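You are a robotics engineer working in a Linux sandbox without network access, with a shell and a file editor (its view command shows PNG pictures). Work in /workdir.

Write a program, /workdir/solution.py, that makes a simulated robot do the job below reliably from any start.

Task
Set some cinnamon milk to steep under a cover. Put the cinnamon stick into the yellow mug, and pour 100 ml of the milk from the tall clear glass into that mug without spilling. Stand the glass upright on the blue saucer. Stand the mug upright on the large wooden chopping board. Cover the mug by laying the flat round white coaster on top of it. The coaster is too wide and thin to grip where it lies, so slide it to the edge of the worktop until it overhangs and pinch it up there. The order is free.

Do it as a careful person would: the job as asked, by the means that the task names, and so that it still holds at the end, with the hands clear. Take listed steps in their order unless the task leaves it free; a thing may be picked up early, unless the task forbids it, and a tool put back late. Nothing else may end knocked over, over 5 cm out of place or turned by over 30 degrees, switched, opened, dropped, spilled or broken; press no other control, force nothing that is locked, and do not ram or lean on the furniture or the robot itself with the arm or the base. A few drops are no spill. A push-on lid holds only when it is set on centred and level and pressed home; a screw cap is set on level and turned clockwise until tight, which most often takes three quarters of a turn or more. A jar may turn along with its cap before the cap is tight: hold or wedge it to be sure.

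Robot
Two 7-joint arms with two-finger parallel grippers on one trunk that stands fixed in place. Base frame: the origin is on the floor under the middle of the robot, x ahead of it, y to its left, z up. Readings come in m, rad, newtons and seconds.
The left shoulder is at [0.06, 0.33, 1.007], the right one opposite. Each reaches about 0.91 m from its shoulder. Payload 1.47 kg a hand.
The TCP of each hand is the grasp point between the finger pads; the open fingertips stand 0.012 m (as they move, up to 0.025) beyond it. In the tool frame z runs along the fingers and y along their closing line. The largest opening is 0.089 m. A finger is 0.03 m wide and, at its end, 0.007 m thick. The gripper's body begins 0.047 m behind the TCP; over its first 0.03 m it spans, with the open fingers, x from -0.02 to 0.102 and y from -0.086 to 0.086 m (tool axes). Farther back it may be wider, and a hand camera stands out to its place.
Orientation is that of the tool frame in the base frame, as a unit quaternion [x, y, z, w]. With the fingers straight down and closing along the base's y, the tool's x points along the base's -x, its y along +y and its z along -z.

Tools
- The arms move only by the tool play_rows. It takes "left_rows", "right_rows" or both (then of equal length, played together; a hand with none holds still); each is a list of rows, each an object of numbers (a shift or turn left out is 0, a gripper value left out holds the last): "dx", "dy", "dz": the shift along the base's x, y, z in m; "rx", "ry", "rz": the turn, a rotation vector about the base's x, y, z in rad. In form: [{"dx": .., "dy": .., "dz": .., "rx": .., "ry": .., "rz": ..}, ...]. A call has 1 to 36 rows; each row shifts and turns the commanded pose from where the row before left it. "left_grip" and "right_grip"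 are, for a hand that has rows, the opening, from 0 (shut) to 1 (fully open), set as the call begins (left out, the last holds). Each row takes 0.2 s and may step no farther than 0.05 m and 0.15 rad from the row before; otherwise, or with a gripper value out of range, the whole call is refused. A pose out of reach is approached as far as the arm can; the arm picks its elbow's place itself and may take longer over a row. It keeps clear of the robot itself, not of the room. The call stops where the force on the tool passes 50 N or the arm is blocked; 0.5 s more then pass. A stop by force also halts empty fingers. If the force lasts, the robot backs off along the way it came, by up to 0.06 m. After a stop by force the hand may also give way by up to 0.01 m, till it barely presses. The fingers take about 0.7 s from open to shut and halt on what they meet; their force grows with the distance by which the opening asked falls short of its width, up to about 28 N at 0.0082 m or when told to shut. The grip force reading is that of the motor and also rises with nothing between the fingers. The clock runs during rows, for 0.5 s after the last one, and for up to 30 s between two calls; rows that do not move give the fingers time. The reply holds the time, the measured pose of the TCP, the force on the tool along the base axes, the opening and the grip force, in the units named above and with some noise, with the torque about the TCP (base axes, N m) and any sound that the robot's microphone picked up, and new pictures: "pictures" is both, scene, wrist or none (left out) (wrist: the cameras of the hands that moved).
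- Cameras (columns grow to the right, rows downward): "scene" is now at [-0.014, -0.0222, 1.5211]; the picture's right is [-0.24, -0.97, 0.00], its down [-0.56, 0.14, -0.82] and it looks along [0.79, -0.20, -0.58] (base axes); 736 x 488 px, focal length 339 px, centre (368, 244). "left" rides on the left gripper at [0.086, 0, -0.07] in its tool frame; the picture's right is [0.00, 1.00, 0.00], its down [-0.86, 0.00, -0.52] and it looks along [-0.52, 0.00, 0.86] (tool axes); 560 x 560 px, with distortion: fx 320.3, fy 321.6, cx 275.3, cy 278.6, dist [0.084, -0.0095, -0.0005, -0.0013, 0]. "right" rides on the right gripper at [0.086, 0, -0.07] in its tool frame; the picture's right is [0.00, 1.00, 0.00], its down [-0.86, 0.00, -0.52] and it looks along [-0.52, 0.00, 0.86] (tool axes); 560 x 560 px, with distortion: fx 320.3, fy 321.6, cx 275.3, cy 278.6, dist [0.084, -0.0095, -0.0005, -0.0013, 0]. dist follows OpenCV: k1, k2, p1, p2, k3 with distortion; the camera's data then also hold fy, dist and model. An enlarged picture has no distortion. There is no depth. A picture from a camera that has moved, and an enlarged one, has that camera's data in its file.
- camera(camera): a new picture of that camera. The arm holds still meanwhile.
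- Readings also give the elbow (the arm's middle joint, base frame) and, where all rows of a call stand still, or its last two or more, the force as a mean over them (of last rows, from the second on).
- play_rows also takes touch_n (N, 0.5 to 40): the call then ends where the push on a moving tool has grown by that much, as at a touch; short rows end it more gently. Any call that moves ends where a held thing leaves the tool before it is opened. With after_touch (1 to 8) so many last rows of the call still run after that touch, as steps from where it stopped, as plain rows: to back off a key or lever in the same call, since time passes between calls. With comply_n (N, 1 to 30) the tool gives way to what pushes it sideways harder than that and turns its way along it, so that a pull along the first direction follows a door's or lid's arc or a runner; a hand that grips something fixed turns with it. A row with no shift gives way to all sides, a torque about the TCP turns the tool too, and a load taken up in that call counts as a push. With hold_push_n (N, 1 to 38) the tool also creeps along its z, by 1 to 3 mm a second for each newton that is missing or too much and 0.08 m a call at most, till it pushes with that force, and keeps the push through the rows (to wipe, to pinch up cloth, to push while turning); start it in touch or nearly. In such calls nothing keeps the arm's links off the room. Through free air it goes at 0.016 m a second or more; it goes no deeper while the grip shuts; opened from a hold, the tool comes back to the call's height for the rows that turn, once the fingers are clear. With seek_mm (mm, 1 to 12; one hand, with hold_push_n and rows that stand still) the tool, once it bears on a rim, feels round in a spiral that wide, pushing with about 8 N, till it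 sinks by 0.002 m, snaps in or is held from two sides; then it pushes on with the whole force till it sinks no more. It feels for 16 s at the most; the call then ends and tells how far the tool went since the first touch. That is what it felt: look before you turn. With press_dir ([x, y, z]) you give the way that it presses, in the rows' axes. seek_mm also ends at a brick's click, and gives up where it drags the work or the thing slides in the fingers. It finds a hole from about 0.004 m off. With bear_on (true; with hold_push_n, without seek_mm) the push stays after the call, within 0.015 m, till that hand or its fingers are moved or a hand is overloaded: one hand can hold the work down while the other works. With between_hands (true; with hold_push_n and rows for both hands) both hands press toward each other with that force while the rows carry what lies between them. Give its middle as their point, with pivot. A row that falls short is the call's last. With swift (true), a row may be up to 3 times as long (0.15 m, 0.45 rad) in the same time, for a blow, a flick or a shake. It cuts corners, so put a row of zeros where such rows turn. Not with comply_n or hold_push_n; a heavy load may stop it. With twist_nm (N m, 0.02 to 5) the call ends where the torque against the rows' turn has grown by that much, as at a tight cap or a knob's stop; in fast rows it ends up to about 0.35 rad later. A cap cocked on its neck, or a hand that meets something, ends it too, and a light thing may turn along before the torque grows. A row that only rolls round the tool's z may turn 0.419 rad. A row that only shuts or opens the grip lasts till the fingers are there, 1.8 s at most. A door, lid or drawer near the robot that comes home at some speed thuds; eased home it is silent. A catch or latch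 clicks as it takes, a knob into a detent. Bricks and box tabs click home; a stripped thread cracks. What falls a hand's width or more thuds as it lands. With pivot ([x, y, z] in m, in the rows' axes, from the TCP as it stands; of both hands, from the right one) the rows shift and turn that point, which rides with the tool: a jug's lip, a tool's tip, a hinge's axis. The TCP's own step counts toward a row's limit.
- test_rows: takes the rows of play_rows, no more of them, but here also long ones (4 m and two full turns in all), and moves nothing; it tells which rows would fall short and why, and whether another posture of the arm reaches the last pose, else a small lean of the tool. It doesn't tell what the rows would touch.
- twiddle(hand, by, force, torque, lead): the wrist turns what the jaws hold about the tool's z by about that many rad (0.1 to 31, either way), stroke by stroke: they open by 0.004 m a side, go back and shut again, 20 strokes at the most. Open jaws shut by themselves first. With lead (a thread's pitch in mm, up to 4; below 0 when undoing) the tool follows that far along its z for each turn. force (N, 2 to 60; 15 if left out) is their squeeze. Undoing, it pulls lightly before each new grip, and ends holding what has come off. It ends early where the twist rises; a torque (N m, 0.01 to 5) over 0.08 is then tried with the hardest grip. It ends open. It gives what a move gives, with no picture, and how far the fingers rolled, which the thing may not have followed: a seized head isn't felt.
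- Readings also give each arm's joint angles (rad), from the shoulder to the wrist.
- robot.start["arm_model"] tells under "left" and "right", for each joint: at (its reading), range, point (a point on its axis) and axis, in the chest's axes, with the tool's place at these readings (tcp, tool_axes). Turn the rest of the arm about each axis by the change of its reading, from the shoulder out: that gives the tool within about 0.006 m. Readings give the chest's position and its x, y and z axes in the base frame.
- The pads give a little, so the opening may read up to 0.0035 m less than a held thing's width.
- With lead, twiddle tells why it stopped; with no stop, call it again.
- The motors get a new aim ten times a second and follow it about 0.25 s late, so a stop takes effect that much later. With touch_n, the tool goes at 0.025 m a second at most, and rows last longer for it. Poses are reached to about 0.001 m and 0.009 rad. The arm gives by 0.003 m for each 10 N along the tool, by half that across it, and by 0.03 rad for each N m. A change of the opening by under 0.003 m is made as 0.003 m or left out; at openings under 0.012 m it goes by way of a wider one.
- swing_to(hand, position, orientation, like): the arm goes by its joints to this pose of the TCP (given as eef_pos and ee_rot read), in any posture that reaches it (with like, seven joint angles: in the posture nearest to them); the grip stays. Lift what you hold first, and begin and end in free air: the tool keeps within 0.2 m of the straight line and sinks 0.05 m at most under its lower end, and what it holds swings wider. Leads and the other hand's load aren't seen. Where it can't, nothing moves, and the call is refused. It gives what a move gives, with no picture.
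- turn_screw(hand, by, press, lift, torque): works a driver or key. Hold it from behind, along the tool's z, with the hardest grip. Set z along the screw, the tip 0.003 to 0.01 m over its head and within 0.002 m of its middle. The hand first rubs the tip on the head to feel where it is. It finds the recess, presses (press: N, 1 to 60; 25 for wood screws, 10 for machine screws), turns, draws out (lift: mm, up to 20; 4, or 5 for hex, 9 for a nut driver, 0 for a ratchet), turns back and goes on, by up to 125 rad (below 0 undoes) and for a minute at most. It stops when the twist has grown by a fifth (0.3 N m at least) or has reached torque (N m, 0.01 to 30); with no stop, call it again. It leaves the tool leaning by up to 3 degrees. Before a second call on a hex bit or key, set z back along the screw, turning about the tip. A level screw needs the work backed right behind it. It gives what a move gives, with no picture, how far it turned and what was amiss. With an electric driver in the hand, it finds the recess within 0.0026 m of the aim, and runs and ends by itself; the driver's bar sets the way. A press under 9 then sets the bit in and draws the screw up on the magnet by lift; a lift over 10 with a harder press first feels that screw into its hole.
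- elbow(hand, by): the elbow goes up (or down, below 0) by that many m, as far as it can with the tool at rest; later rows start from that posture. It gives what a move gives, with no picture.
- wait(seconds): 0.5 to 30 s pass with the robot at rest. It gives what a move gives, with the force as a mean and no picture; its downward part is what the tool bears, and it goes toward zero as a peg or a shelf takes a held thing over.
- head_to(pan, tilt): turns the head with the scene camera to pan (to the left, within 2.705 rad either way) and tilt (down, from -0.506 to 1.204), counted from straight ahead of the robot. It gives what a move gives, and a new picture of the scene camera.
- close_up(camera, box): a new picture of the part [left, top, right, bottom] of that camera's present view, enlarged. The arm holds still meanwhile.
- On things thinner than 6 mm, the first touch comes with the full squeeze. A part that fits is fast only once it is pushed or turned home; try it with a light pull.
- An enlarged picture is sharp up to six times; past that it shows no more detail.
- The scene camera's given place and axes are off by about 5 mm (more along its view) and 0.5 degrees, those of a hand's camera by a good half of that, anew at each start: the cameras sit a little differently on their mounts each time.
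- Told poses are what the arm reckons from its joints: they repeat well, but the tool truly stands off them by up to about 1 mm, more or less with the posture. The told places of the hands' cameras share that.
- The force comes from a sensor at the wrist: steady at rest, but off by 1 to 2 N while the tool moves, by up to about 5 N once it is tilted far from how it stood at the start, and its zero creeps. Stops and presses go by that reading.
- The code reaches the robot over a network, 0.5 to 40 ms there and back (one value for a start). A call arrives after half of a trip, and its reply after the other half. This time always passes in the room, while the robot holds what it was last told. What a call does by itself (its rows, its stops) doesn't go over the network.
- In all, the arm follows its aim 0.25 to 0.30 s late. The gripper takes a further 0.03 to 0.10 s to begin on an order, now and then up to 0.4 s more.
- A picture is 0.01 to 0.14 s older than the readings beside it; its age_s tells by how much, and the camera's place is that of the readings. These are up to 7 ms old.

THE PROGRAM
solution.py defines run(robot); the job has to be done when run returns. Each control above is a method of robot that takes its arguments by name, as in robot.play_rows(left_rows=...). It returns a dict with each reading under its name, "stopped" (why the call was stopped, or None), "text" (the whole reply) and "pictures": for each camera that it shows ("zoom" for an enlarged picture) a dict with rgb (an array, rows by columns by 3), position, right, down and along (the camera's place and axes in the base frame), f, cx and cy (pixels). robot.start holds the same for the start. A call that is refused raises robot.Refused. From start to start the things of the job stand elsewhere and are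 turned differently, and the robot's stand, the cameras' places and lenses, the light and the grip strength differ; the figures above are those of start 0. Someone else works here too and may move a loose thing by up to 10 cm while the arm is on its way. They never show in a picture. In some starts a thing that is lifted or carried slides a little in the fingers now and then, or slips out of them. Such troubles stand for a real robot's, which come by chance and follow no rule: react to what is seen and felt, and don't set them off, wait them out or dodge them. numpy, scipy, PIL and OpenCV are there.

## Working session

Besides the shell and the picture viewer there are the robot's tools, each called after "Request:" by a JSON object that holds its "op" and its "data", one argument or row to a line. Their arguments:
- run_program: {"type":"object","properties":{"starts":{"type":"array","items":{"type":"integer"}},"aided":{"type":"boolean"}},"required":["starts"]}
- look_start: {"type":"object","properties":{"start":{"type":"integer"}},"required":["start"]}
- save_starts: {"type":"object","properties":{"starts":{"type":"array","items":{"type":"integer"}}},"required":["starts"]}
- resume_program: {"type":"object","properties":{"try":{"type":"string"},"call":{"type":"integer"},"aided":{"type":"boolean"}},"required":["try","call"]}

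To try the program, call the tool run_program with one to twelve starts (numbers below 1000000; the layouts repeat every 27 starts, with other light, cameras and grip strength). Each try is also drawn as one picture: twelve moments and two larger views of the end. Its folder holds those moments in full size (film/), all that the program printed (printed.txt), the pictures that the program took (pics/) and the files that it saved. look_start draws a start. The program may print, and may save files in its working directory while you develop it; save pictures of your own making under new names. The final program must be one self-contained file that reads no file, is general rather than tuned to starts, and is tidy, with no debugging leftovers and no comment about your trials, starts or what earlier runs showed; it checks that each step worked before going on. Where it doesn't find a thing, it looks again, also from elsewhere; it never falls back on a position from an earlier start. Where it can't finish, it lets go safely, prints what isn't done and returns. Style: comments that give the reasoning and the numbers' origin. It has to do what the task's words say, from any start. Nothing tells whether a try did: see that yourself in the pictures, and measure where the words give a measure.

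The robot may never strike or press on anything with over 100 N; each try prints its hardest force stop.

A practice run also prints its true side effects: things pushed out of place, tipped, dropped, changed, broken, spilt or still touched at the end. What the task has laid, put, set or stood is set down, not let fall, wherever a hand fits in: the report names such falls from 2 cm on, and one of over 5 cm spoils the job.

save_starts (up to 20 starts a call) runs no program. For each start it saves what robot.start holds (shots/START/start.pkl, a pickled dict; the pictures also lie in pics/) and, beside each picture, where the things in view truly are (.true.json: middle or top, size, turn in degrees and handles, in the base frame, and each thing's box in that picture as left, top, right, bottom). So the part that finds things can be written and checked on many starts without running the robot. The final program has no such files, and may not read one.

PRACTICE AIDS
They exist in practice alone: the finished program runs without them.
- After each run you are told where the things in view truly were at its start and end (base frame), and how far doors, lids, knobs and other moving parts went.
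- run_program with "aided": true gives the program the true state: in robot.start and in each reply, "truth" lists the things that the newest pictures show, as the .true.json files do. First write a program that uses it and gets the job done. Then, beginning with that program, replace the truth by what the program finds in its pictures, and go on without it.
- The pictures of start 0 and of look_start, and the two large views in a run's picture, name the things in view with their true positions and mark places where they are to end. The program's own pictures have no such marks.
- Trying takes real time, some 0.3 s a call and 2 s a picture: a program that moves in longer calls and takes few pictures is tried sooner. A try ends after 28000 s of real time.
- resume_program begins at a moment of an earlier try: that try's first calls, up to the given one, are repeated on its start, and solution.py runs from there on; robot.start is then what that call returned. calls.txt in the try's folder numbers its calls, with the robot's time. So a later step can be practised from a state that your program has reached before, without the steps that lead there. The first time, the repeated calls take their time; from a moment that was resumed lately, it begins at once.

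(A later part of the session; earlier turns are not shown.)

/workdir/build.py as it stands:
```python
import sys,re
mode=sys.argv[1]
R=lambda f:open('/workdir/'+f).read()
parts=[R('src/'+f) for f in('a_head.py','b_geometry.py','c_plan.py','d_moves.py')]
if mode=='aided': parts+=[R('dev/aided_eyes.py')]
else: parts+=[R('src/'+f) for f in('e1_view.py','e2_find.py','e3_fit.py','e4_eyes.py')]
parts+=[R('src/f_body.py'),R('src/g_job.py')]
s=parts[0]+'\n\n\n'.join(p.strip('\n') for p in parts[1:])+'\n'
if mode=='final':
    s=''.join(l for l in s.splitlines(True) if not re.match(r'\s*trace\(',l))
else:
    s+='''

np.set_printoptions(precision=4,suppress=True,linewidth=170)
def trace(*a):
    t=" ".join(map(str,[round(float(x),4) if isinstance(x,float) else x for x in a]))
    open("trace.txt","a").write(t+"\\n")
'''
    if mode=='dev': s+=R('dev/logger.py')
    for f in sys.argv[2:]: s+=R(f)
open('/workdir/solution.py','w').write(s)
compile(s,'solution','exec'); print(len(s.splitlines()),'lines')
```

```bash
cd /workdir; cat src/e3_fit.py src/e4_eyes.py; sed -n 268,286p src/d_moves.py
```

```text
# ---------------------------------------------------------------------------------------------
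# Fitting outlines to the fingers and to what they hold; these views are in the tool's frame
# ---------------------------------------------------------------------------------------------

def search_grid(score, start, reaches, rounds, count=7):
    """The parameters that score highest, by ever finer grids; score also gets the grid's pitch."""
    best, reaches = np.array(start, float), np.array(reaches, float)
    unit = np.stack(np.meshgrid(*[np.linspace(-1, 1, count if reach else 1) for reach in reaches]), -1)
    for _ in range(rounds):
        trials = best + unit.reshape(-1, len(best)) * reaches
        values = score(trials, 2 * reaches[0] / (count - 1))
        best, reaches = trials[np.argmax(values)], reaches * 3 / (count - 1)
    return best, float(values.max())


def rightward(pixels):
    """Unit vectors to the right of lines in a picture; zero where a line has shrunk to a point."""
    way = np.gradient(pixels, axis=-2)
    return way[..., ::-1] * (-1, 1) / (np.linalg.norm(way, axis=-1, keepdims=True) + 1e-9)


def camera_shift(view):
    """How far a hand's camera is off its told place, from the outline of its open fingers.

    The view is in the tool's frame. Returns the shift and how well the outline fits, up to 1.
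    """
    # The corners of one finger as the camera sees them: along its back, over the tip, down the pad.
    corners = np.array([(0.015, 0.0062, -0.002), (0.015, 0.0062, 0.012), (0.015, 0.0010, 0.012),
                        (0.012, 0.0, 0.012), (-0.013, 0.0, 0.012), (-0.015, 0.0, 0.010),
                        (-0.015, 0.0, -0.020)]) + (0, OPEN / 2, 0)
    shares = np.linspace(0.15, 0.85, 8)[:, None]
    lines = np.array([corners[i] + shares * (corners[i + 1] - corners[i]) for i in (0, 1, 3, 5)])
    lines = np.concatenate([lines, lines[:, ::-1] * (1, -1, 1)])
    outward = rightward(view.project(lines)).reshape(-1, 2)
    grey = view.rgb.mean(-1)
    # Anything well lighter than the black fingers counts alike as background.
    light = ramp(grey, *(np.percentile(grey, 90) * np.array([0.2, 0.5])))

    def score(shifts, pitch):
        pixels = view.project(lines.reshape(-1, 3) - (shifts @ view.axes)[:, None])
        blur = max(1.0, 0.5 * pitch * view.focal[0] / 0.11)
        smooth = cv2.GaussianBlur(light, (0, 0), blur)
        return (view.sample(smooth, pixels + blur * outward) - view.sample(smooth, pixels - blur * outward)).mean(1)

    shift, value = search_grid(score, np.zeros(3), np.full(3, 0.012), 8)
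    return shift, value / 0.6


def snap(view, channel, outline, start, step):
    """The parameters that lay an outline on the nearest steps of a channel, and the share that fits.

    The channel rises by "step" or more toward the outline's right, as one walks along it.
    """
    channel, best = cv2.GaussianBlur(channel, (0, 0), 1.0), np.array(start, float)
    for reach in (12, 6, 3):
        pixels = view.project(outline(best))
        pixels, across = pixels.reshape(-1, 2), rightward(pixels).reshape(-1, 2)
        offsets = np.linspace(-reach, reach, 8 * reach + 1)
        probes = pixels[:, None] + offsets[:, None] * across[:, None]
        rises = view.sample(channel, probes + 1.5 * across[:, None]) - view.sample(channel, probes - 1.5 * across[:, None])
        targets = probes[np.arange(len(probes)), rises.argmax(1)]
        weights = ramp(rises.max(1), 0.3 * step, step) * view.shows(targets)

        def misses(trial):
            return ((view.project(outline(trial)).reshape(-1, 2) - targets) * across).sum(1)

        best = least_squares(lambda trial: weights * misses(trial), best, loss="cauchy", f_scale=reach / 3, x_scale="jac").x
    return best, float(np.mean(weights * (np.abs(misses(best)) < 1.5)))


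def best_line(view, lines, labels):
    """Of closely spaced lines, the label of the one that an edge runs along, and the match, up to 1.

    A line is made of arcs that all have to match; the array's shape is (lines, arcs, points, 3).
    """
    # Milk differs most from the worktop, the board and the mug in the blue channel.
    slopes = edges(np.log(view.rgb[..., 2] + 12), view.clear > 0, 0.005)
    pixels = view.project(lines)
    slopes = view.sample(slopes, pixels)
    across = (slopes[..., ::-1] * rightward(pixels)).sum(-1)
    # Slopes across a line speak for it, slopes along it against it.
    match = ((2 * across ** 2 - (slopes ** 2).sum(-1)) * view.shows(pixels)).mean(2)
    match = np.maximum(match, 0).prod(1) ** (1 / lines.shape[1])
    near = np.abs(np.arange(len(match)) - np.argmax(match)) < 20
    weight = np.maximum(match - 0.7 * match.max(), 0) * near
    return float(np.average(labels, weights=weight + 1e-12)), float(match.max())


def seat_in_fingers(view, name, grip):
    """A held vessel's grip as its rim shows it, and how much of the rim fits, up to 1.

    The view is in the tool's frame. Between flat pads a thing can only shift along them and turn
    about their closing line.
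    """
    radius, height = (MUG_INNER, MUG_HEIGHT) if name == "mug" else (GLASS_LIP, GLASS_HEIGHT)
    centre = grip.foot + grip.frame[:, 2] * height
    ring = circle(1.0, 0.0, 80) @ grip.frame.T

    def rim(trials, size=radius):
        return size * ring @ np.swapaxes(turn(trials[..., 3:] * (0, 1, 0)), -1, -2) + centre + trials[..., None, :3]

    # The mug's rim is a yellow line; the glass's mirrors the dark gripper. Neither is 25 px wide.
    if name == "mug":
        channel = np.minimum(np.minimum(view.rgb[..., 0], view.rgb[..., 1]) - view.rgb[..., 2], 70)
    else:
        channel = -view.rgb.mean(-1)
    line = ramp(cv2.morphologyEx(cv2.GaussianBlur(channel, (0, 0), 1.0), cv2.MORPH_TOPHAT, np.ones((25, 25))), 10, 60)

    def score(trials, pitch):
        pixels = view.project(rim(trials, radius + 0.001))
        blur = max(3.0, 0.4 * pitch * view.focal[0] / 0.09)
        return (view.sample(cv2.GaussianBlur(line, (0, 0), blur), pixels) * view.shows(pixels)).mean(1)

    starts = [np.zeros(4)] + [search_grid(score, np.zeros(4), (reach, 0, reach, twist), 4, count)[0]
                              for reach, twist, count in ((0.008, 0.08, 11), (0.045, 0, 25), (0.045, 0.45, 11))]
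    # A ring looks the same when it is tipped over past the line of sight, so tilt counts against a fit.
    best, share = max((snap(view, channel, rim, start, 20) for start in starts),
                      key=lambda fit: fit[1] - abs(fit[0][3]))
    tilt = best[3]
    if name == "glass":
        # The rim's facets leave the tilt unsure by 3 degrees; the near edge of the foot settles it.
        tilts = tilt + np.arange(-6, 6, 0.1) * DEG
        sole = circle(GLASS_SOLE, -height, 80)[24:57] @ grip.frame.T
        soles = sole @ np.swapaxes(turn(np.outer(tilts, (0, 1, 0))), 1, 2) + centre + best[:3]
        found, match = best_line(view, soles[:, None], tilts)
        tilt, unsure = (found, 1.5 * DEG) if match > 0.45 else (tilt, 3.5 * DEG)
        tilt *= abs(tilt) > unsure
    frame = turn((0, tilt, 0)) @ grip.frame
    return grip._replace(foot=centre + best[:3] - frame[:, 2] * height, frame=frame), share


def bore(z):
    return np.interp(z, (GLASS_FLOOR, GLASS_HEIGHT), GLASS_BORE)


def volume_under(level, tilt):
    """The glass's content up to a level surface that crosses its axis at a height, summed in slices."""
    z = np.linspace(GLASS_FLOOR, GLASS_HEIGHT, 400)
    cut = np.clip((z - level) / (bore(z) * max(np.tan(tilt), 0.02)), -1, 1)
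    return 1e6 * (GLASS_HEIGHT - GLASS_FLOOR) * np.mean(bore(z) ** 2 * (np.arccos(cut) - cut * np.sqrt(1 - cut ** 2)))


def level_of(volume):
    levels = np.linspace(GLASS_FLOOR, GLASS_HEIGHT, 27)
    return float(np.interp(volume, [volume_under(level, 0.0) for level in levels], levels))


def volume_kept(tilt):
    """What stays in the tipped glass, level with its lip."""
    return volume_under(GLASS_HEIGHT - GLASS_BORE[1] * np.tan(tilt), tilt)


def tilt_that_keeps(volume):
    """Milk stops running while it still stands a little over the lip; the gauge gives by how much."""
    tilts = np.linspace(MOST_TILT, 0.0, 177)
    level = np.interp(volume, [volume_kept(tilt) for tilt in tilts], tilts)
    return float(min(level + np.interp(volume, (30, 80), (0.5, 1.1)) * DEG, MOST_TILT))


def milk_in_glass(view, foot):
    """The volume in a standing glass, and how well its rim and the milk's edge show, up to 1."""
    # The rim gives the glass's place as this very picture has it, whatever the camera's error.
    rim = circle(GLASS_BORE[1] - 0.0005, GLASS_HEIGHT, 80)
    foot, share = snap(view, -view.rgb.mean(-1), lambda trial: trial + rim, foot, 20)
    # The surface's far and near thirds; its sides run along the wall's outline at any level.
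    angles = bearing(foot - view.position) + np.array([[0.0], [np.pi]]) + np.linspace(-60, 60, 50) * DEG
    arcs = np.stack([np.cos(angles), np.sin(angles), 0 * angles], -1)
    levels = np.arange(GLASS_FLOOR, GLASS_HEIGHT - 0.015, 0.0002)
    z = levels[:, None, None, None]
    level, match = best_line(view, foot + bore(z) * arcs + z * UP, levels)
    return volume_under(level, 0.0), min(share, match)
# ---------------------------------------------------------------------------------------------
# Looking
# ---------------------------------------------------------------------------------------------

# "doubt" is how far off the place that was seen may be.
Sighting = namedtuple("Sighting", "thing score doubt")


class Eyes:
    """Takes pictures and keeps the scene up to date with them."""

    def __init__(self, body):
        self.body, self.mounts, self.doubts = body, {}, {}
        self.shifts = {hand: (0.0, np.zeros(3)) for hand in HANDS}     # best fit so far, its shift
        pictures = body.readings["pictures"]
        for hand in HANDS:
            place, frame = body.pose(hand)
            self.mounts[hand] = {axis: pictures[hand][axis] @ frame for axis in ("right", "down", "along")}
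            self.mounts[hand]["position"] = (pictures[hand]["position"] - place) @ frame
        self.scene = self.find_worktop(pictures["scene"])

    def find_worktop(self, picture):
        """The head sees the worktop's white front face, so the outline is that face's lower edge."""
        for pan in (0.0, 0.7, -0.7, None):
            facing, edge, length = front_edge(View(picture), TOP - TOP_THICKNESS,
                                              Patch((0.5, 0.0), 0.0, (0.5, 0.9), 0.005),
                                              np.arange(-70, 71) * DEG)
            trace("edge", facing / DEG, edge, length)
            if length > 0.3:
                return Scene(facing, edge)
            if pan is not None:
                picture = self.body.call("head_to", pan=pan, tilt=0.8)["pictures"]["scene"]
        raise Trouble("the worktop's edge is not to be seen")

    # ----- taking pictures -----

    def calibrated(self, hand):
        return self.shifts[hand][0] > 0.5

    def hand_views(self, hand):
        """A new picture of a hand's camera, as views in the base's frame and in the tool's."""
        picture, width = self.body.picture(hand), self.body.width(hand)
        mounted = {**picture, **self.mounts[hand]}
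        # The camera's told place strays from the tool's by 0.003, and it is the tool that has to
        # meet the things, so the camera is placed by its mount on the tool.
        place, frame = self.body.pose(hand)
        picture = {**picture, **{key: frame @ vector for key, vector in self.mounts[hand].items()}}
        picture["position"] += place
        if width > OPEN - 0.002 and self.shifts[hand][0] < 0.7:
            shift, fit = camera_shift(View(mounted))
            trace("shift", hand, shift, fit)
            if fit > max(self.shifts[hand][0], 0.4):
                self.shifts[hand] = fit, shift
        view, near = View(picture, self.shifts[hand][1]), View(mounted, self.shifts[hand][1])
        # The gripper's white body, which begins 0.047 behind the TCP, fills the bottom of the picture.
        near.clear[int(near.project(np.array([0.03, 0.0, -0.045]))[1]):] = 0
        view.clear = near.clear.copy()
        for side in (-1, 1):
            view.clear *= 1 - near.silhouette(np.array(
                [(x, side * (width / 2 + out), fingertip(width) + z) for x in (-0.017, 0.017)
                 for out, z in ((0.0, 0.001), (0.008, 0.001), (0.0, -0.07), (0.035, -0.07))]))
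        view.error = (0.001 if self.calibrated(hand) else 0.005), 0.006
        return view, near

    def face(self, point):
        """Turn the head to a point of the worktop, and return its picture."""
        way = at_height(point, TOP) - HEAD
        tilt = min(np.arctan2(-way[2], flat(way)), 1.2)
        return self.body.call("head_to", pan=bearing(way), tilt=tilt)["pictures"]["scene"]

    def head_views(self, patch):
        """The head's picture toward a patch of the worktop, whole and enlarged."""
        whole = View(self.face(patch.middle))
        # In the whole picture the robot's white arms would pass for the worktop.
        for hand, arm in self.body.arms.items():
            place, _, points, axes = arm.forward(self.body.joints(hand)[None])
            centres, radii = arm_spheres(arm, points, axes)
            chain = np.vstack([points[0, :6], place])
            whole.hide(spheres(centres[0, 3:], radii[3:] + 0.01))
            whole.hide(spheres(np.linspace(chain[:-1], chain[1:], 5), 0.07))
        pixels = whole.project(patch.points[::5, ::5] + UP * (TOP + 0.04)).reshape(-1, 2)
        box = np.clip([pixels.min(0), pixels.max(0)], 0, whole.rgb.shape[1::-1]).astype(int)
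        enlarged = self.body.call("close_up", camera="scene", box=box.ravel().tolist())["pictures"]["zoom"]
        return whole, View(enlarged)

    # ----- reading them -----

    def handicap(self, view, name, patch, z):
        """What is taken off a thing's score in each cell of a patch, if it is to rest at a height."""
        scene = self.scene
        # Nothing rests with its middle before the edge, or could be reached 0.52 behind it.
        ruled_out = np.abs(patch.points @ scene.inward - scene.edge - 0.255) > 0.265
        ruled_out |= ~scene.within_ends(patch.points, -0.02) | (scene.ground(name, patch.points) != z)
        # The mouth of the mug or the glass passes for a wider ring that lies further down.
        for other in ("mug", "glass"):
            if name in ("coaster", "glass") and name != other and scene.knows(other) and z < TOP + 0.05:
                ray = scene.things[other].foot + UP * FINDERS[other].height - view.position
                ghost = view.position + ray * (z + FINDERS[name].height - view.position[2]) / ray[2]
                ruled_out |= flat(patch.points - ghost) < 0.02
        if name not in scene.things:
            return 1.0 * ruled_out
        return ruled_out + 0.08 * ramp(flat(patch.points - scene.things[name].foot), 0, 0.1)

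    def sight(self, view, name, middle, half_sizes, finder=None):
        """The best candidate for a thing on a patch of the worktop, or None if there is none to believe."""
        scene, finder = self.scene, finder or FINDERS[name]
        patch, known = Patch(middle, scene.facing, half_sizes, finder.cell), scene.things.get(name)
        (place, yaw, score), z = max(
            ((finder.find(view, patch, z, self.handicap(view, name, patch, z), known and known.yaw), z)
             for z in np.unique(scene.ground(name, patch.points))), key=lambda found: found[0][2])
        way = at_height(place, z + finder.height) - view.position
        distance = np.linalg.norm(way)
        doubt = (view.error[0] + view.error[1] * distance) * distance / max(-way[2], 1e-3)
        trace("  sight", name, score, doubt, place, z)
        if score < finder.least:
            return None
        unmoved = known and flat(place - known.foot) < finder.slack
        return Sighting(known if unmoved else Thing(at_height(place, z), yaw), score, doubt)

    def sight_near(self, view, name, finder=None):
        """Someone may have moved a thing by 0.10 since it was last seen."""
        reach = 0.11 + (0.25 if name == "board" else 0.08)
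        return self.sight(view, name, self.scene.things[name].foot, (reach, reach), finder)

    def adopt(self, name, sighting):
        """Take a sighting over, unless it only agrees with a much sharper one. Returns the change."""
        known, doubt = self.scene.things.get(name), self.doubts.get(name, 1.0)
        change = flat(sighting.thing.foot - known.foot) if known else 1.0
        self.scene.missing.discard(name)
        if sighting.doubt > 1.5 * doubt and change < 1.5 * (sighting.doubt + doubt):
            return 0.0
        self.scene.things[name], self.doubts[name] = sighting.thing, sighting.doubt
        return change

    def expect(self, name, thing):
        """Note where the robot itself has put a thing, until a look tells better."""
        self.scene.things[name], self.doubts[name] = thing, 0.01

    def take_in(self, view, names, anywhere=()):
        """Update the things that clearly show in a hand's view, and return their names.

        Those listed as "anywhere" are looked for all over the view, the others near their places.
        """
        scene, seen = self.scene, set()
        for name in names:
            if name in anywhere:
                aim = view.position + view.axes[2] * (TOP - view.position[2]) / view.axes[2, 2]
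                sighting = self.sight(view, name, aim + scene.inward * (0.24 - scene.depth(aim)),
                                      (0.45, 0.6) if name == "board" else (0.33, 0.4))
            elif view.shows(view.project(scene.things[name].foot[None] + UP * FINDERS[name].height)):
                sighting = self.sight_near(view, name)
            else:
                continue
            excess = sighting.score - FINDERS[name].least if sighting else 0.0
            if excess < 0.08 or sighting.doubt > 0.02 or name == "board" and corners_in(view, sighting.thing) < 3:
                continue
            # A thing that is partly hidden scores less, and its place may be off by 0.017.
            self.adopt(name, sighting._replace(doubt=sighting.doubt + 0.012 * ramp(excess, 0.4, 0.15)))
            seen.add(name)
        if "mug" in seen and stick_shows_in(view, scene.things["mug"].foot):
            scene.spice()
            seen.add("stick")
        if "coaster" in seen and scene.covered():
            seen |= {"mug"}
        return seen

    def refine_edge(self, view, near):
        """From over the worktop, its outline is the top's own edge, and sharper than the head saw it."""
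        scene = self.scene
        if scene.depth(view.position) > 0.02:
            patch = Patch(near - scene.inward * scene.depth(near), scene.facing, (0.03, 0.22), 0.002)
            _, edge, length = front_edge(view, TOP, patch, [scene.facing])
            trace("  edge", edge, length)
            if length > 0.06:
                scene.edge = edge

    # ----- what the job asks for -----

    def survey(self):
        """Look along the whole worktop with the head. Returns the names of the things that are seen."""
        scene, seen = self.scene, set()
        tiles = [scene.spot(along, 0.22) for along in (-0.6, -0.2, 0.2, 0.6)]
        views = [self.head_views(Patch(tile, scene.facing, (0.28, 0.29), 0.01)) for tile in tiles]
        scene.middle = worktop_middle([whole for whole, _ in views],
                                      Patch(scene.spot(0.0, 0.0), scene.facing, (0.045, 1.2), 0.01))
        trace("middle", scene.middle)
        for name in FINDERS:
            sightings = [self.sight(whole, name, scene.spot(scene.middle, 0.25), (0.3, TOP_WIDTH / 2))
                         if name == "board" else self.sight(enlarged, name, tile, (0.3, 0.3))
                         for tile, (whole, enlarged) in zip(tiles, views)]
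            if any(sightings) and not (name == "stick" and scene.spiced):
                self.adopt(name, max(filter(None, sightings), key=lambda sighting: sighting.score))
                seen.add(name)
        self.face(scene.spot(scene.middle, 0.2))
        return seen

    def look_round(self, hand, wanted=()):
        """Take in all that an empty hand's camera shows; the wanted things may be anywhere."""
        view, _ = self.hand_views(hand)
        return self.take_in(view, [name for name in FINDERS if name in wanted or name in self.scene.things], wanted)

    def hide_held(self, view, near, hand, name, grip):
        """Leave out what is behind the held mug or the milk, and trust less what is behind glass."""
        def behind(radius, heights):
            ring = circle(radius, 0.0, 16)
            hull = np.vstack([ring, ring + np.outer(np.broadcast_to(heights, 16), UP)])
            return near.silhouette(hull @ grip.frame.T + grip.foot)

        if name == "mug":
            view.clear *= 1 - behind(MUG_RADIUS, MUG_HEIGHT)
        elif name == "glass":
            # The milk stays level as the glass tips; 0.008 allows for 20 ml more than is reckoned.
            up = (self.body.pose(hand)[1] @ grip.frame)[2]
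            levels = level_of(self.scene.milk) + 0.008 - circle(GLASS_BORE[0], 0.0, 16) @ up / up[2]
            view.clear *= 1 - behind(GLASS_BORE[1], np.clip(levels, 0.0, GLASS_HEIGHT))
            view.clear *= 1 - 0.3 * behind(GLASS_RADIUS + 0.001, GLASS_HEIGHT)

    def look_at(self, hand, name, held=None):
        """Look for a thing near its place, with the head if the hand's camera does not show it.

        Returns by how much its place has changed, or None if neither camera shows it. "held" is
        the name of what the hand holds and the grip on it.
        """
        scene, finder = self.scene, PAST_HELD.get((held and held[0], name), FINDERS[name])
        view, near = self.hand_views(hand)
        if held:
            self.hide_held(view, near, hand, *held)
        sighting = self.sight_near(view, name, finder)
        if not sighting:
            foot, reach = scene.things[name].foot, 0.36 if name == "board" else 0.19
            sighting = self.sight_near(self.head_views(Patch(foot, 0.0, (reach, reach), 0.01))[1], name)
        change = sighting and self.adopt(name, sighting)
        if name == "coaster":
            self.refine_edge(view, scene.things[name].foot)
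        if not held:
            self.take_in(view, [other for other in FINDERS if other != name and other in scene.things])
            if name == "mug" and stick_shows_in(view, scene.things["mug"].foot):
                scene.spice()
        return change

    def gauge(self, hand):
        """Measure the milk in the glass that stands before a hand. Returns whether it showed."""
        scene = self.scene
        volume, match = milk_in_glass(self.hand_views(hand)[0], scene.things["glass"].foot)
        trace("gauge", volume, match)
        # The milk's edge matches by 0.55 or more, other lines in the glass by 0.45 at most.
        if match > 0.48:
            scene.filled, scene.milk = scene.filled or volume, volume
        return match > 0.48

    def seat(self, hand, name, grip):
        """How a held vessel sits in the fingers, or None if its rim does not show."""
        seated, share = seat_in_fingers(self.hand_views(hand)[1], name, grip)
        trace("  seat", name, share, (seated.foot - grip.foot) @ grip.frame, turn_between(grip.frame, seated.frame)[1] / DEG)
        return seated if share > 0.3 else None
        options = []
        for spot, spot_cost in spots:
            for azimuth, cost in fan(self.outward(hand, spot), 60 * DEG, 20 * DEG) + [(choice["azimuth"], 0.0)]:
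                for waypoints, route_cost in self.routes(choice["foot"], spot):
                    legs = self.carry(name, choice, waypoints, azimuth)
                    legs.append(carrying(choice["grip"], spot, turn(UP * azimuth), choice["width"],
                                         legs[0].touch))
                    options.append(Option(legs, spot_cost + cost + route_cost,
                                          {"azimuth": azimuth, "foot": spot, "leg": legs[-1]}))
        return options

    def leave_vessel(self, name, hand, choice):
        """Straight back with open fingers, then up."""
        leg = choice["leg"]
        back = leg.place - heading(choice["azimuth"]) * STAND_OFF
        gone = (("all", name), ("all", "handle")) if name == "mug" else (("all", name),)
        return [Option([Leg(back, leg.frame, OPEN, touch=gone),
                        self.overhead(hand, back, leg.frame, OPEN, touch=gone)], 0.0, {})]
```

```bash
cd /workdir; export OMP_NUM_THREADS=1; python build.py final; grep -n "trace" solution.py; awk 'length>108{print FILENAME":"FNR": "length}' src/*.py | wc -l; for f in src/*.py; do awk 'length>108 && !/^ *trace\(/{print FILENAME":"FNR":"length": "$0}' $f; done; python -m pyflakes solution.py 2>&1 | head; python -m pycodestyle --max-line-length=110 solution.py 2>&1 | head; cat dev/ed.py; cat dev/logger.py; cat dev/summ.sh
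```

```text
2354 lines
40
src/c_plan.py:134:110:         vias = np.clip(start + shares * (end - start) + strays - 0.5, self.arm.low + 0.2, self.arm.high - 0.2)
src/d_moves.py:189:111:         return Leg(at_height(place, HIGH) - heading(bearing(wrist)) * min(excess, 0.2), frame, width, **extras)
src/d_moves.py:213:111:             return [([at_height(point, max(start[2], end[2] + 0.017)) for point in (start, middle, end)], 0.0)]
src/d_moves.py:217:115:         for via, z, cost in ((middle, low, 0.0), (front, low, 0.25), (middle + 0.09 * self.scene.inward, low, 0.3),
src/d_moves.py:231:110:                          choice["width"], gone + ((("load", "worktop"), ("load", "board"), ("load", "saucer"))
src/d_moves.py:270:112:             for azimuth, cost in fan(self.outward(hand, spot), 60 * DEG, 20 * DEG) + [(choice["azimuth"], 0.0)]:
src/d_moves.py:348:110:         corner = self.scene.things["stick"].foot - heading(choice["azimuth"]) * (STICK_LENGTH / 2 - STICK_END)
src/d_moves.py:349:115:         place = corner + tool_frame(choice["azimuth"], choice["pitch"]) @ (FINGER_HALF, 0, -fingertip(STICK_WIDTH))
src/d_moves.py:358:115:                     settled = {"azimuth": self.scene.things["stick"].yaw + end, "pitch": pitch * DEG, "roll": roll}
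src/d_moves.py:373:109:         legs = [Leg(place + UP * 0.025, frame, STICK_OPENING), Leg(place, frame, STICK_OPENING, touch=touch),
src/d_moves.py:406:119:                     turned = self.overhead(hand, over.place, over.frame, STICK_WIDTH, load=over.load, touch=over.touch)
src/d_moves.py:441:115:             options.append(Option([Leg(place + UP * 0.015, frame, 0.0), Leg(place, frame, 0.0, touch=touch), drawn,
src/d_moves.py:475:115:                 Leg(place, frame, PINCH_OPENING, touch=touch), carrying(grip, lifted, axes, COASTER_HEIGHT, touch)]
src/e2_find.py:143:114:             score = (ramp(abs(high[0] - low[0] - STICK_LENGTH), 0.018, 0.006) * ramp(high[1] - low[1], 0.03, 0.02)
src/e2_find.py:191:111:              ("glass", "saucer"): Finder(partial(find_round, saucer_glimpse), 0.002, SAUCER_HEIGHT, 0.5, 0.02)}
src/e3_fit.py:43:116:         return (view.sample(smooth, pixels + blur * outward) - view.sample(smooth, pixels - blur * outward)).mean(1)
src/e3_fit.py:60:123:         rises = view.sample(channel, probes + 1.5 * across[:, None]) - view.sample(channel, probes - 1.5 * across[:, None])
src/e3_fit.py:67:124:         best = least_squares(lambda trial: weights * misses(trial), best, loss="cauchy", f_scale=reach / 3, x_scale="jac").x
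src/e3_fit.py:100:116:         return size * ring @ np.swapaxes(turn(trials[..., 3:] * (0, 1, 0)), -1, -2) + centre + trials[..., None, :3]
src/e3_fit.py:107:118:     line = ramp(cv2.morphologyEx(cv2.GaussianBlur(channel, (0, 0), 1.0), cv2.MORPH_TOPHAT, np.ones((25, 25))), 10, 60)
src/e3_fit.py:115:112:                               for reach, twist, count in ((0.008, 0.08, 11), (0.045, 0, 25), (0.045, 0.45, 11))]
src/e3_fit.py:140:118:     return 1e6 * (GLASS_HEIGHT - GLASS_FLOOR) * np.mean(bore(z) ** 2 * (np.arccos(cut) - cut * np.sqrt(1 - cut ** 2)))
src/e4_eyes.py:155:114:             if excess < 0.08 or sighting.doubt > 0.02 or name == "board" and corners_in(view, sighting.thing) < 3:
src/e4_eyes.py:200:116:         return self.take_in(view, [name for name in FINDERS if name in wanted or name in self.scene.things], wanted)
src/g_job.py:41:109:             plans = self.planner(hand, leeway).search(stages, self.body.joints(hand), choice, False, breadth)
src/g_job.py:215:111:                                         frame=turn(share * turn_between(start.frame, end.frame)) @ start.frame)
src/g_job.py:342:110:         stages = [self.moves.reach_stick, self.moves.take_stick, self.moves.bring_stick, self.moves.put_stick]
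src/g_job.py:390:111:             places += [(along, plan.cost + 4 * abs(aside)) for plan in self.plans(self.cover_stages(), 12)[:1]]
src/g_job.py:396:113:         return self.scene.covered() or self.scene.depth(self.scene.things["coaster"].foot) < PINCH_RADIUS - 0.008
src/g_job.py:430:113:             legs, choice = self.onward(hand, stages[2:], {**choice, "foot": place + frame @ choice["grip"].foot})
src/g_job.py:490:111:                 back = place + (UP * 0.01 - at_height(frame[:, 2], 0) * STAND_OFF if wide or frame[2, 2] > -0.2
src/g_job.py:492:117:                 self.body.move(hand, [Leg(back, frame, OPEN), self.moves.overhead(hand, back, frame, OPEN)], CAREFUL)
src/g_job.py:502:110:         holds = {"mug": scene.knows("mug", "board") and scene.on_board(things["mug"].foot, MUG_RADIUS + 0.03),
python3.13: No module named pyflakes
python3.13: No module named pycodestyle
def sub(f,a,b,n=1):
    s=open('/workdir/src/'+f).read(); assert s.count(a)>=1,(f,a); assert n==0 or s.count(a)==n,(f,a,s.count(a)); open('/workdir/src/'+f,'w').write(s.replace(a,b))
def between(f,a,b,new):
    s=open('/workdir/src/'+f).read(); i=s.index(a); j=s.index(b,i) if b else len(s); open('/workdir/src/'+f,'w').write(s[:i]+new+s[j:])


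# ---- development only: log every picture with the program's state, and the truth if aided
import pickle, traceback, time as _time
NAMES={'board':'large chopping board','mug':'yellow mug','glass':'tall glass','saucer':'saucer','coaster':'coaster','stick':'cinnamon stick'}
_call=Body.call; _job=[]
def _logged(s,control,**kw):
    r=_call(s,control,**kw); _logged.c+=1
    if control in('play_rows','swing_to','wait'):
        h=kw.get('hand') or ('right' if 'right_rows' in kw else 'left' if 'left_rows' in kw else (_job[0].held.hand if _job and _job[0].held else 'left'))
        with open('moves.txt','a') as f: print(_logged.c,r['time_s'],control,h,'/'.join(x.name for x in traceback.extract_stack()[-6:-2]),r[h+'_eef_pos'],r[h+'_joint angles'],r[h+'_force'],r[h+'_gripper_width'],r[h+'_finger_force'],r['stopped'],file=f)
    for cam,p in (r.get('pictures') or {}).items():
        pic=dict(p); pic['rgb']=cv2.imencode('.png',p['rgb'])[1]; j=_job[0] if _job else None
        st=[f.name for f in traceback.extract_stack()]
        rec=dict(tag=[n for n in st if n in('look_round','look_at','seat','gauge','survey','find_worktop')][-1],stack=st[st.index('run')+1:-2],cam=cam,pic=pic,truth=r.get('truth'),time=s.readings['time_s'],
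                 poses={h:s.pose(h) for h in HANDS},widths={h:s.width(h) for h in HANDS},joints={h:s.joints(h) for h in HANDS})
        if j: rec.update(prior={n:tuple(t) for n,t in j.scene.things.items()},edge=(j.scene.facing,j.scene.edge),shifts=dict(j.eyes.shifts),doubts=dict(j.eyes.doubts),
                         name=j.held and j.held.name,grip=j.held and tuple(j.held.choice['grip']))
        with open('looks.pkl','ab') as f: pickle.dump(rec,f)
        _logged.n+=1; trace('PIC',_logged.n,cam,'/'.join(rec['stack'][2:]),'t=%.1f'%rec['time'])
    return r
_logged.n=0; _logged.c=0; Body.call=_logged
def run(robot):
    j=Job(robot); _job.append(j); j.do()
    trace('END',j.body.readings['time_s'],'cpu',_time.process_time(),{n:np.round(t.foot,4).tolist() for n,t in j.scene.things.items()})
#!/bin/bash
# summary of runs: troubles, doses
for d in /workdir/runs/$1_start*; do echo "$(basename $d): $(grep -c . $d/calls.txt) calls | $(cat $d/printed.txt | tr '\n' ' ' | cut -c1-400)"; done
```

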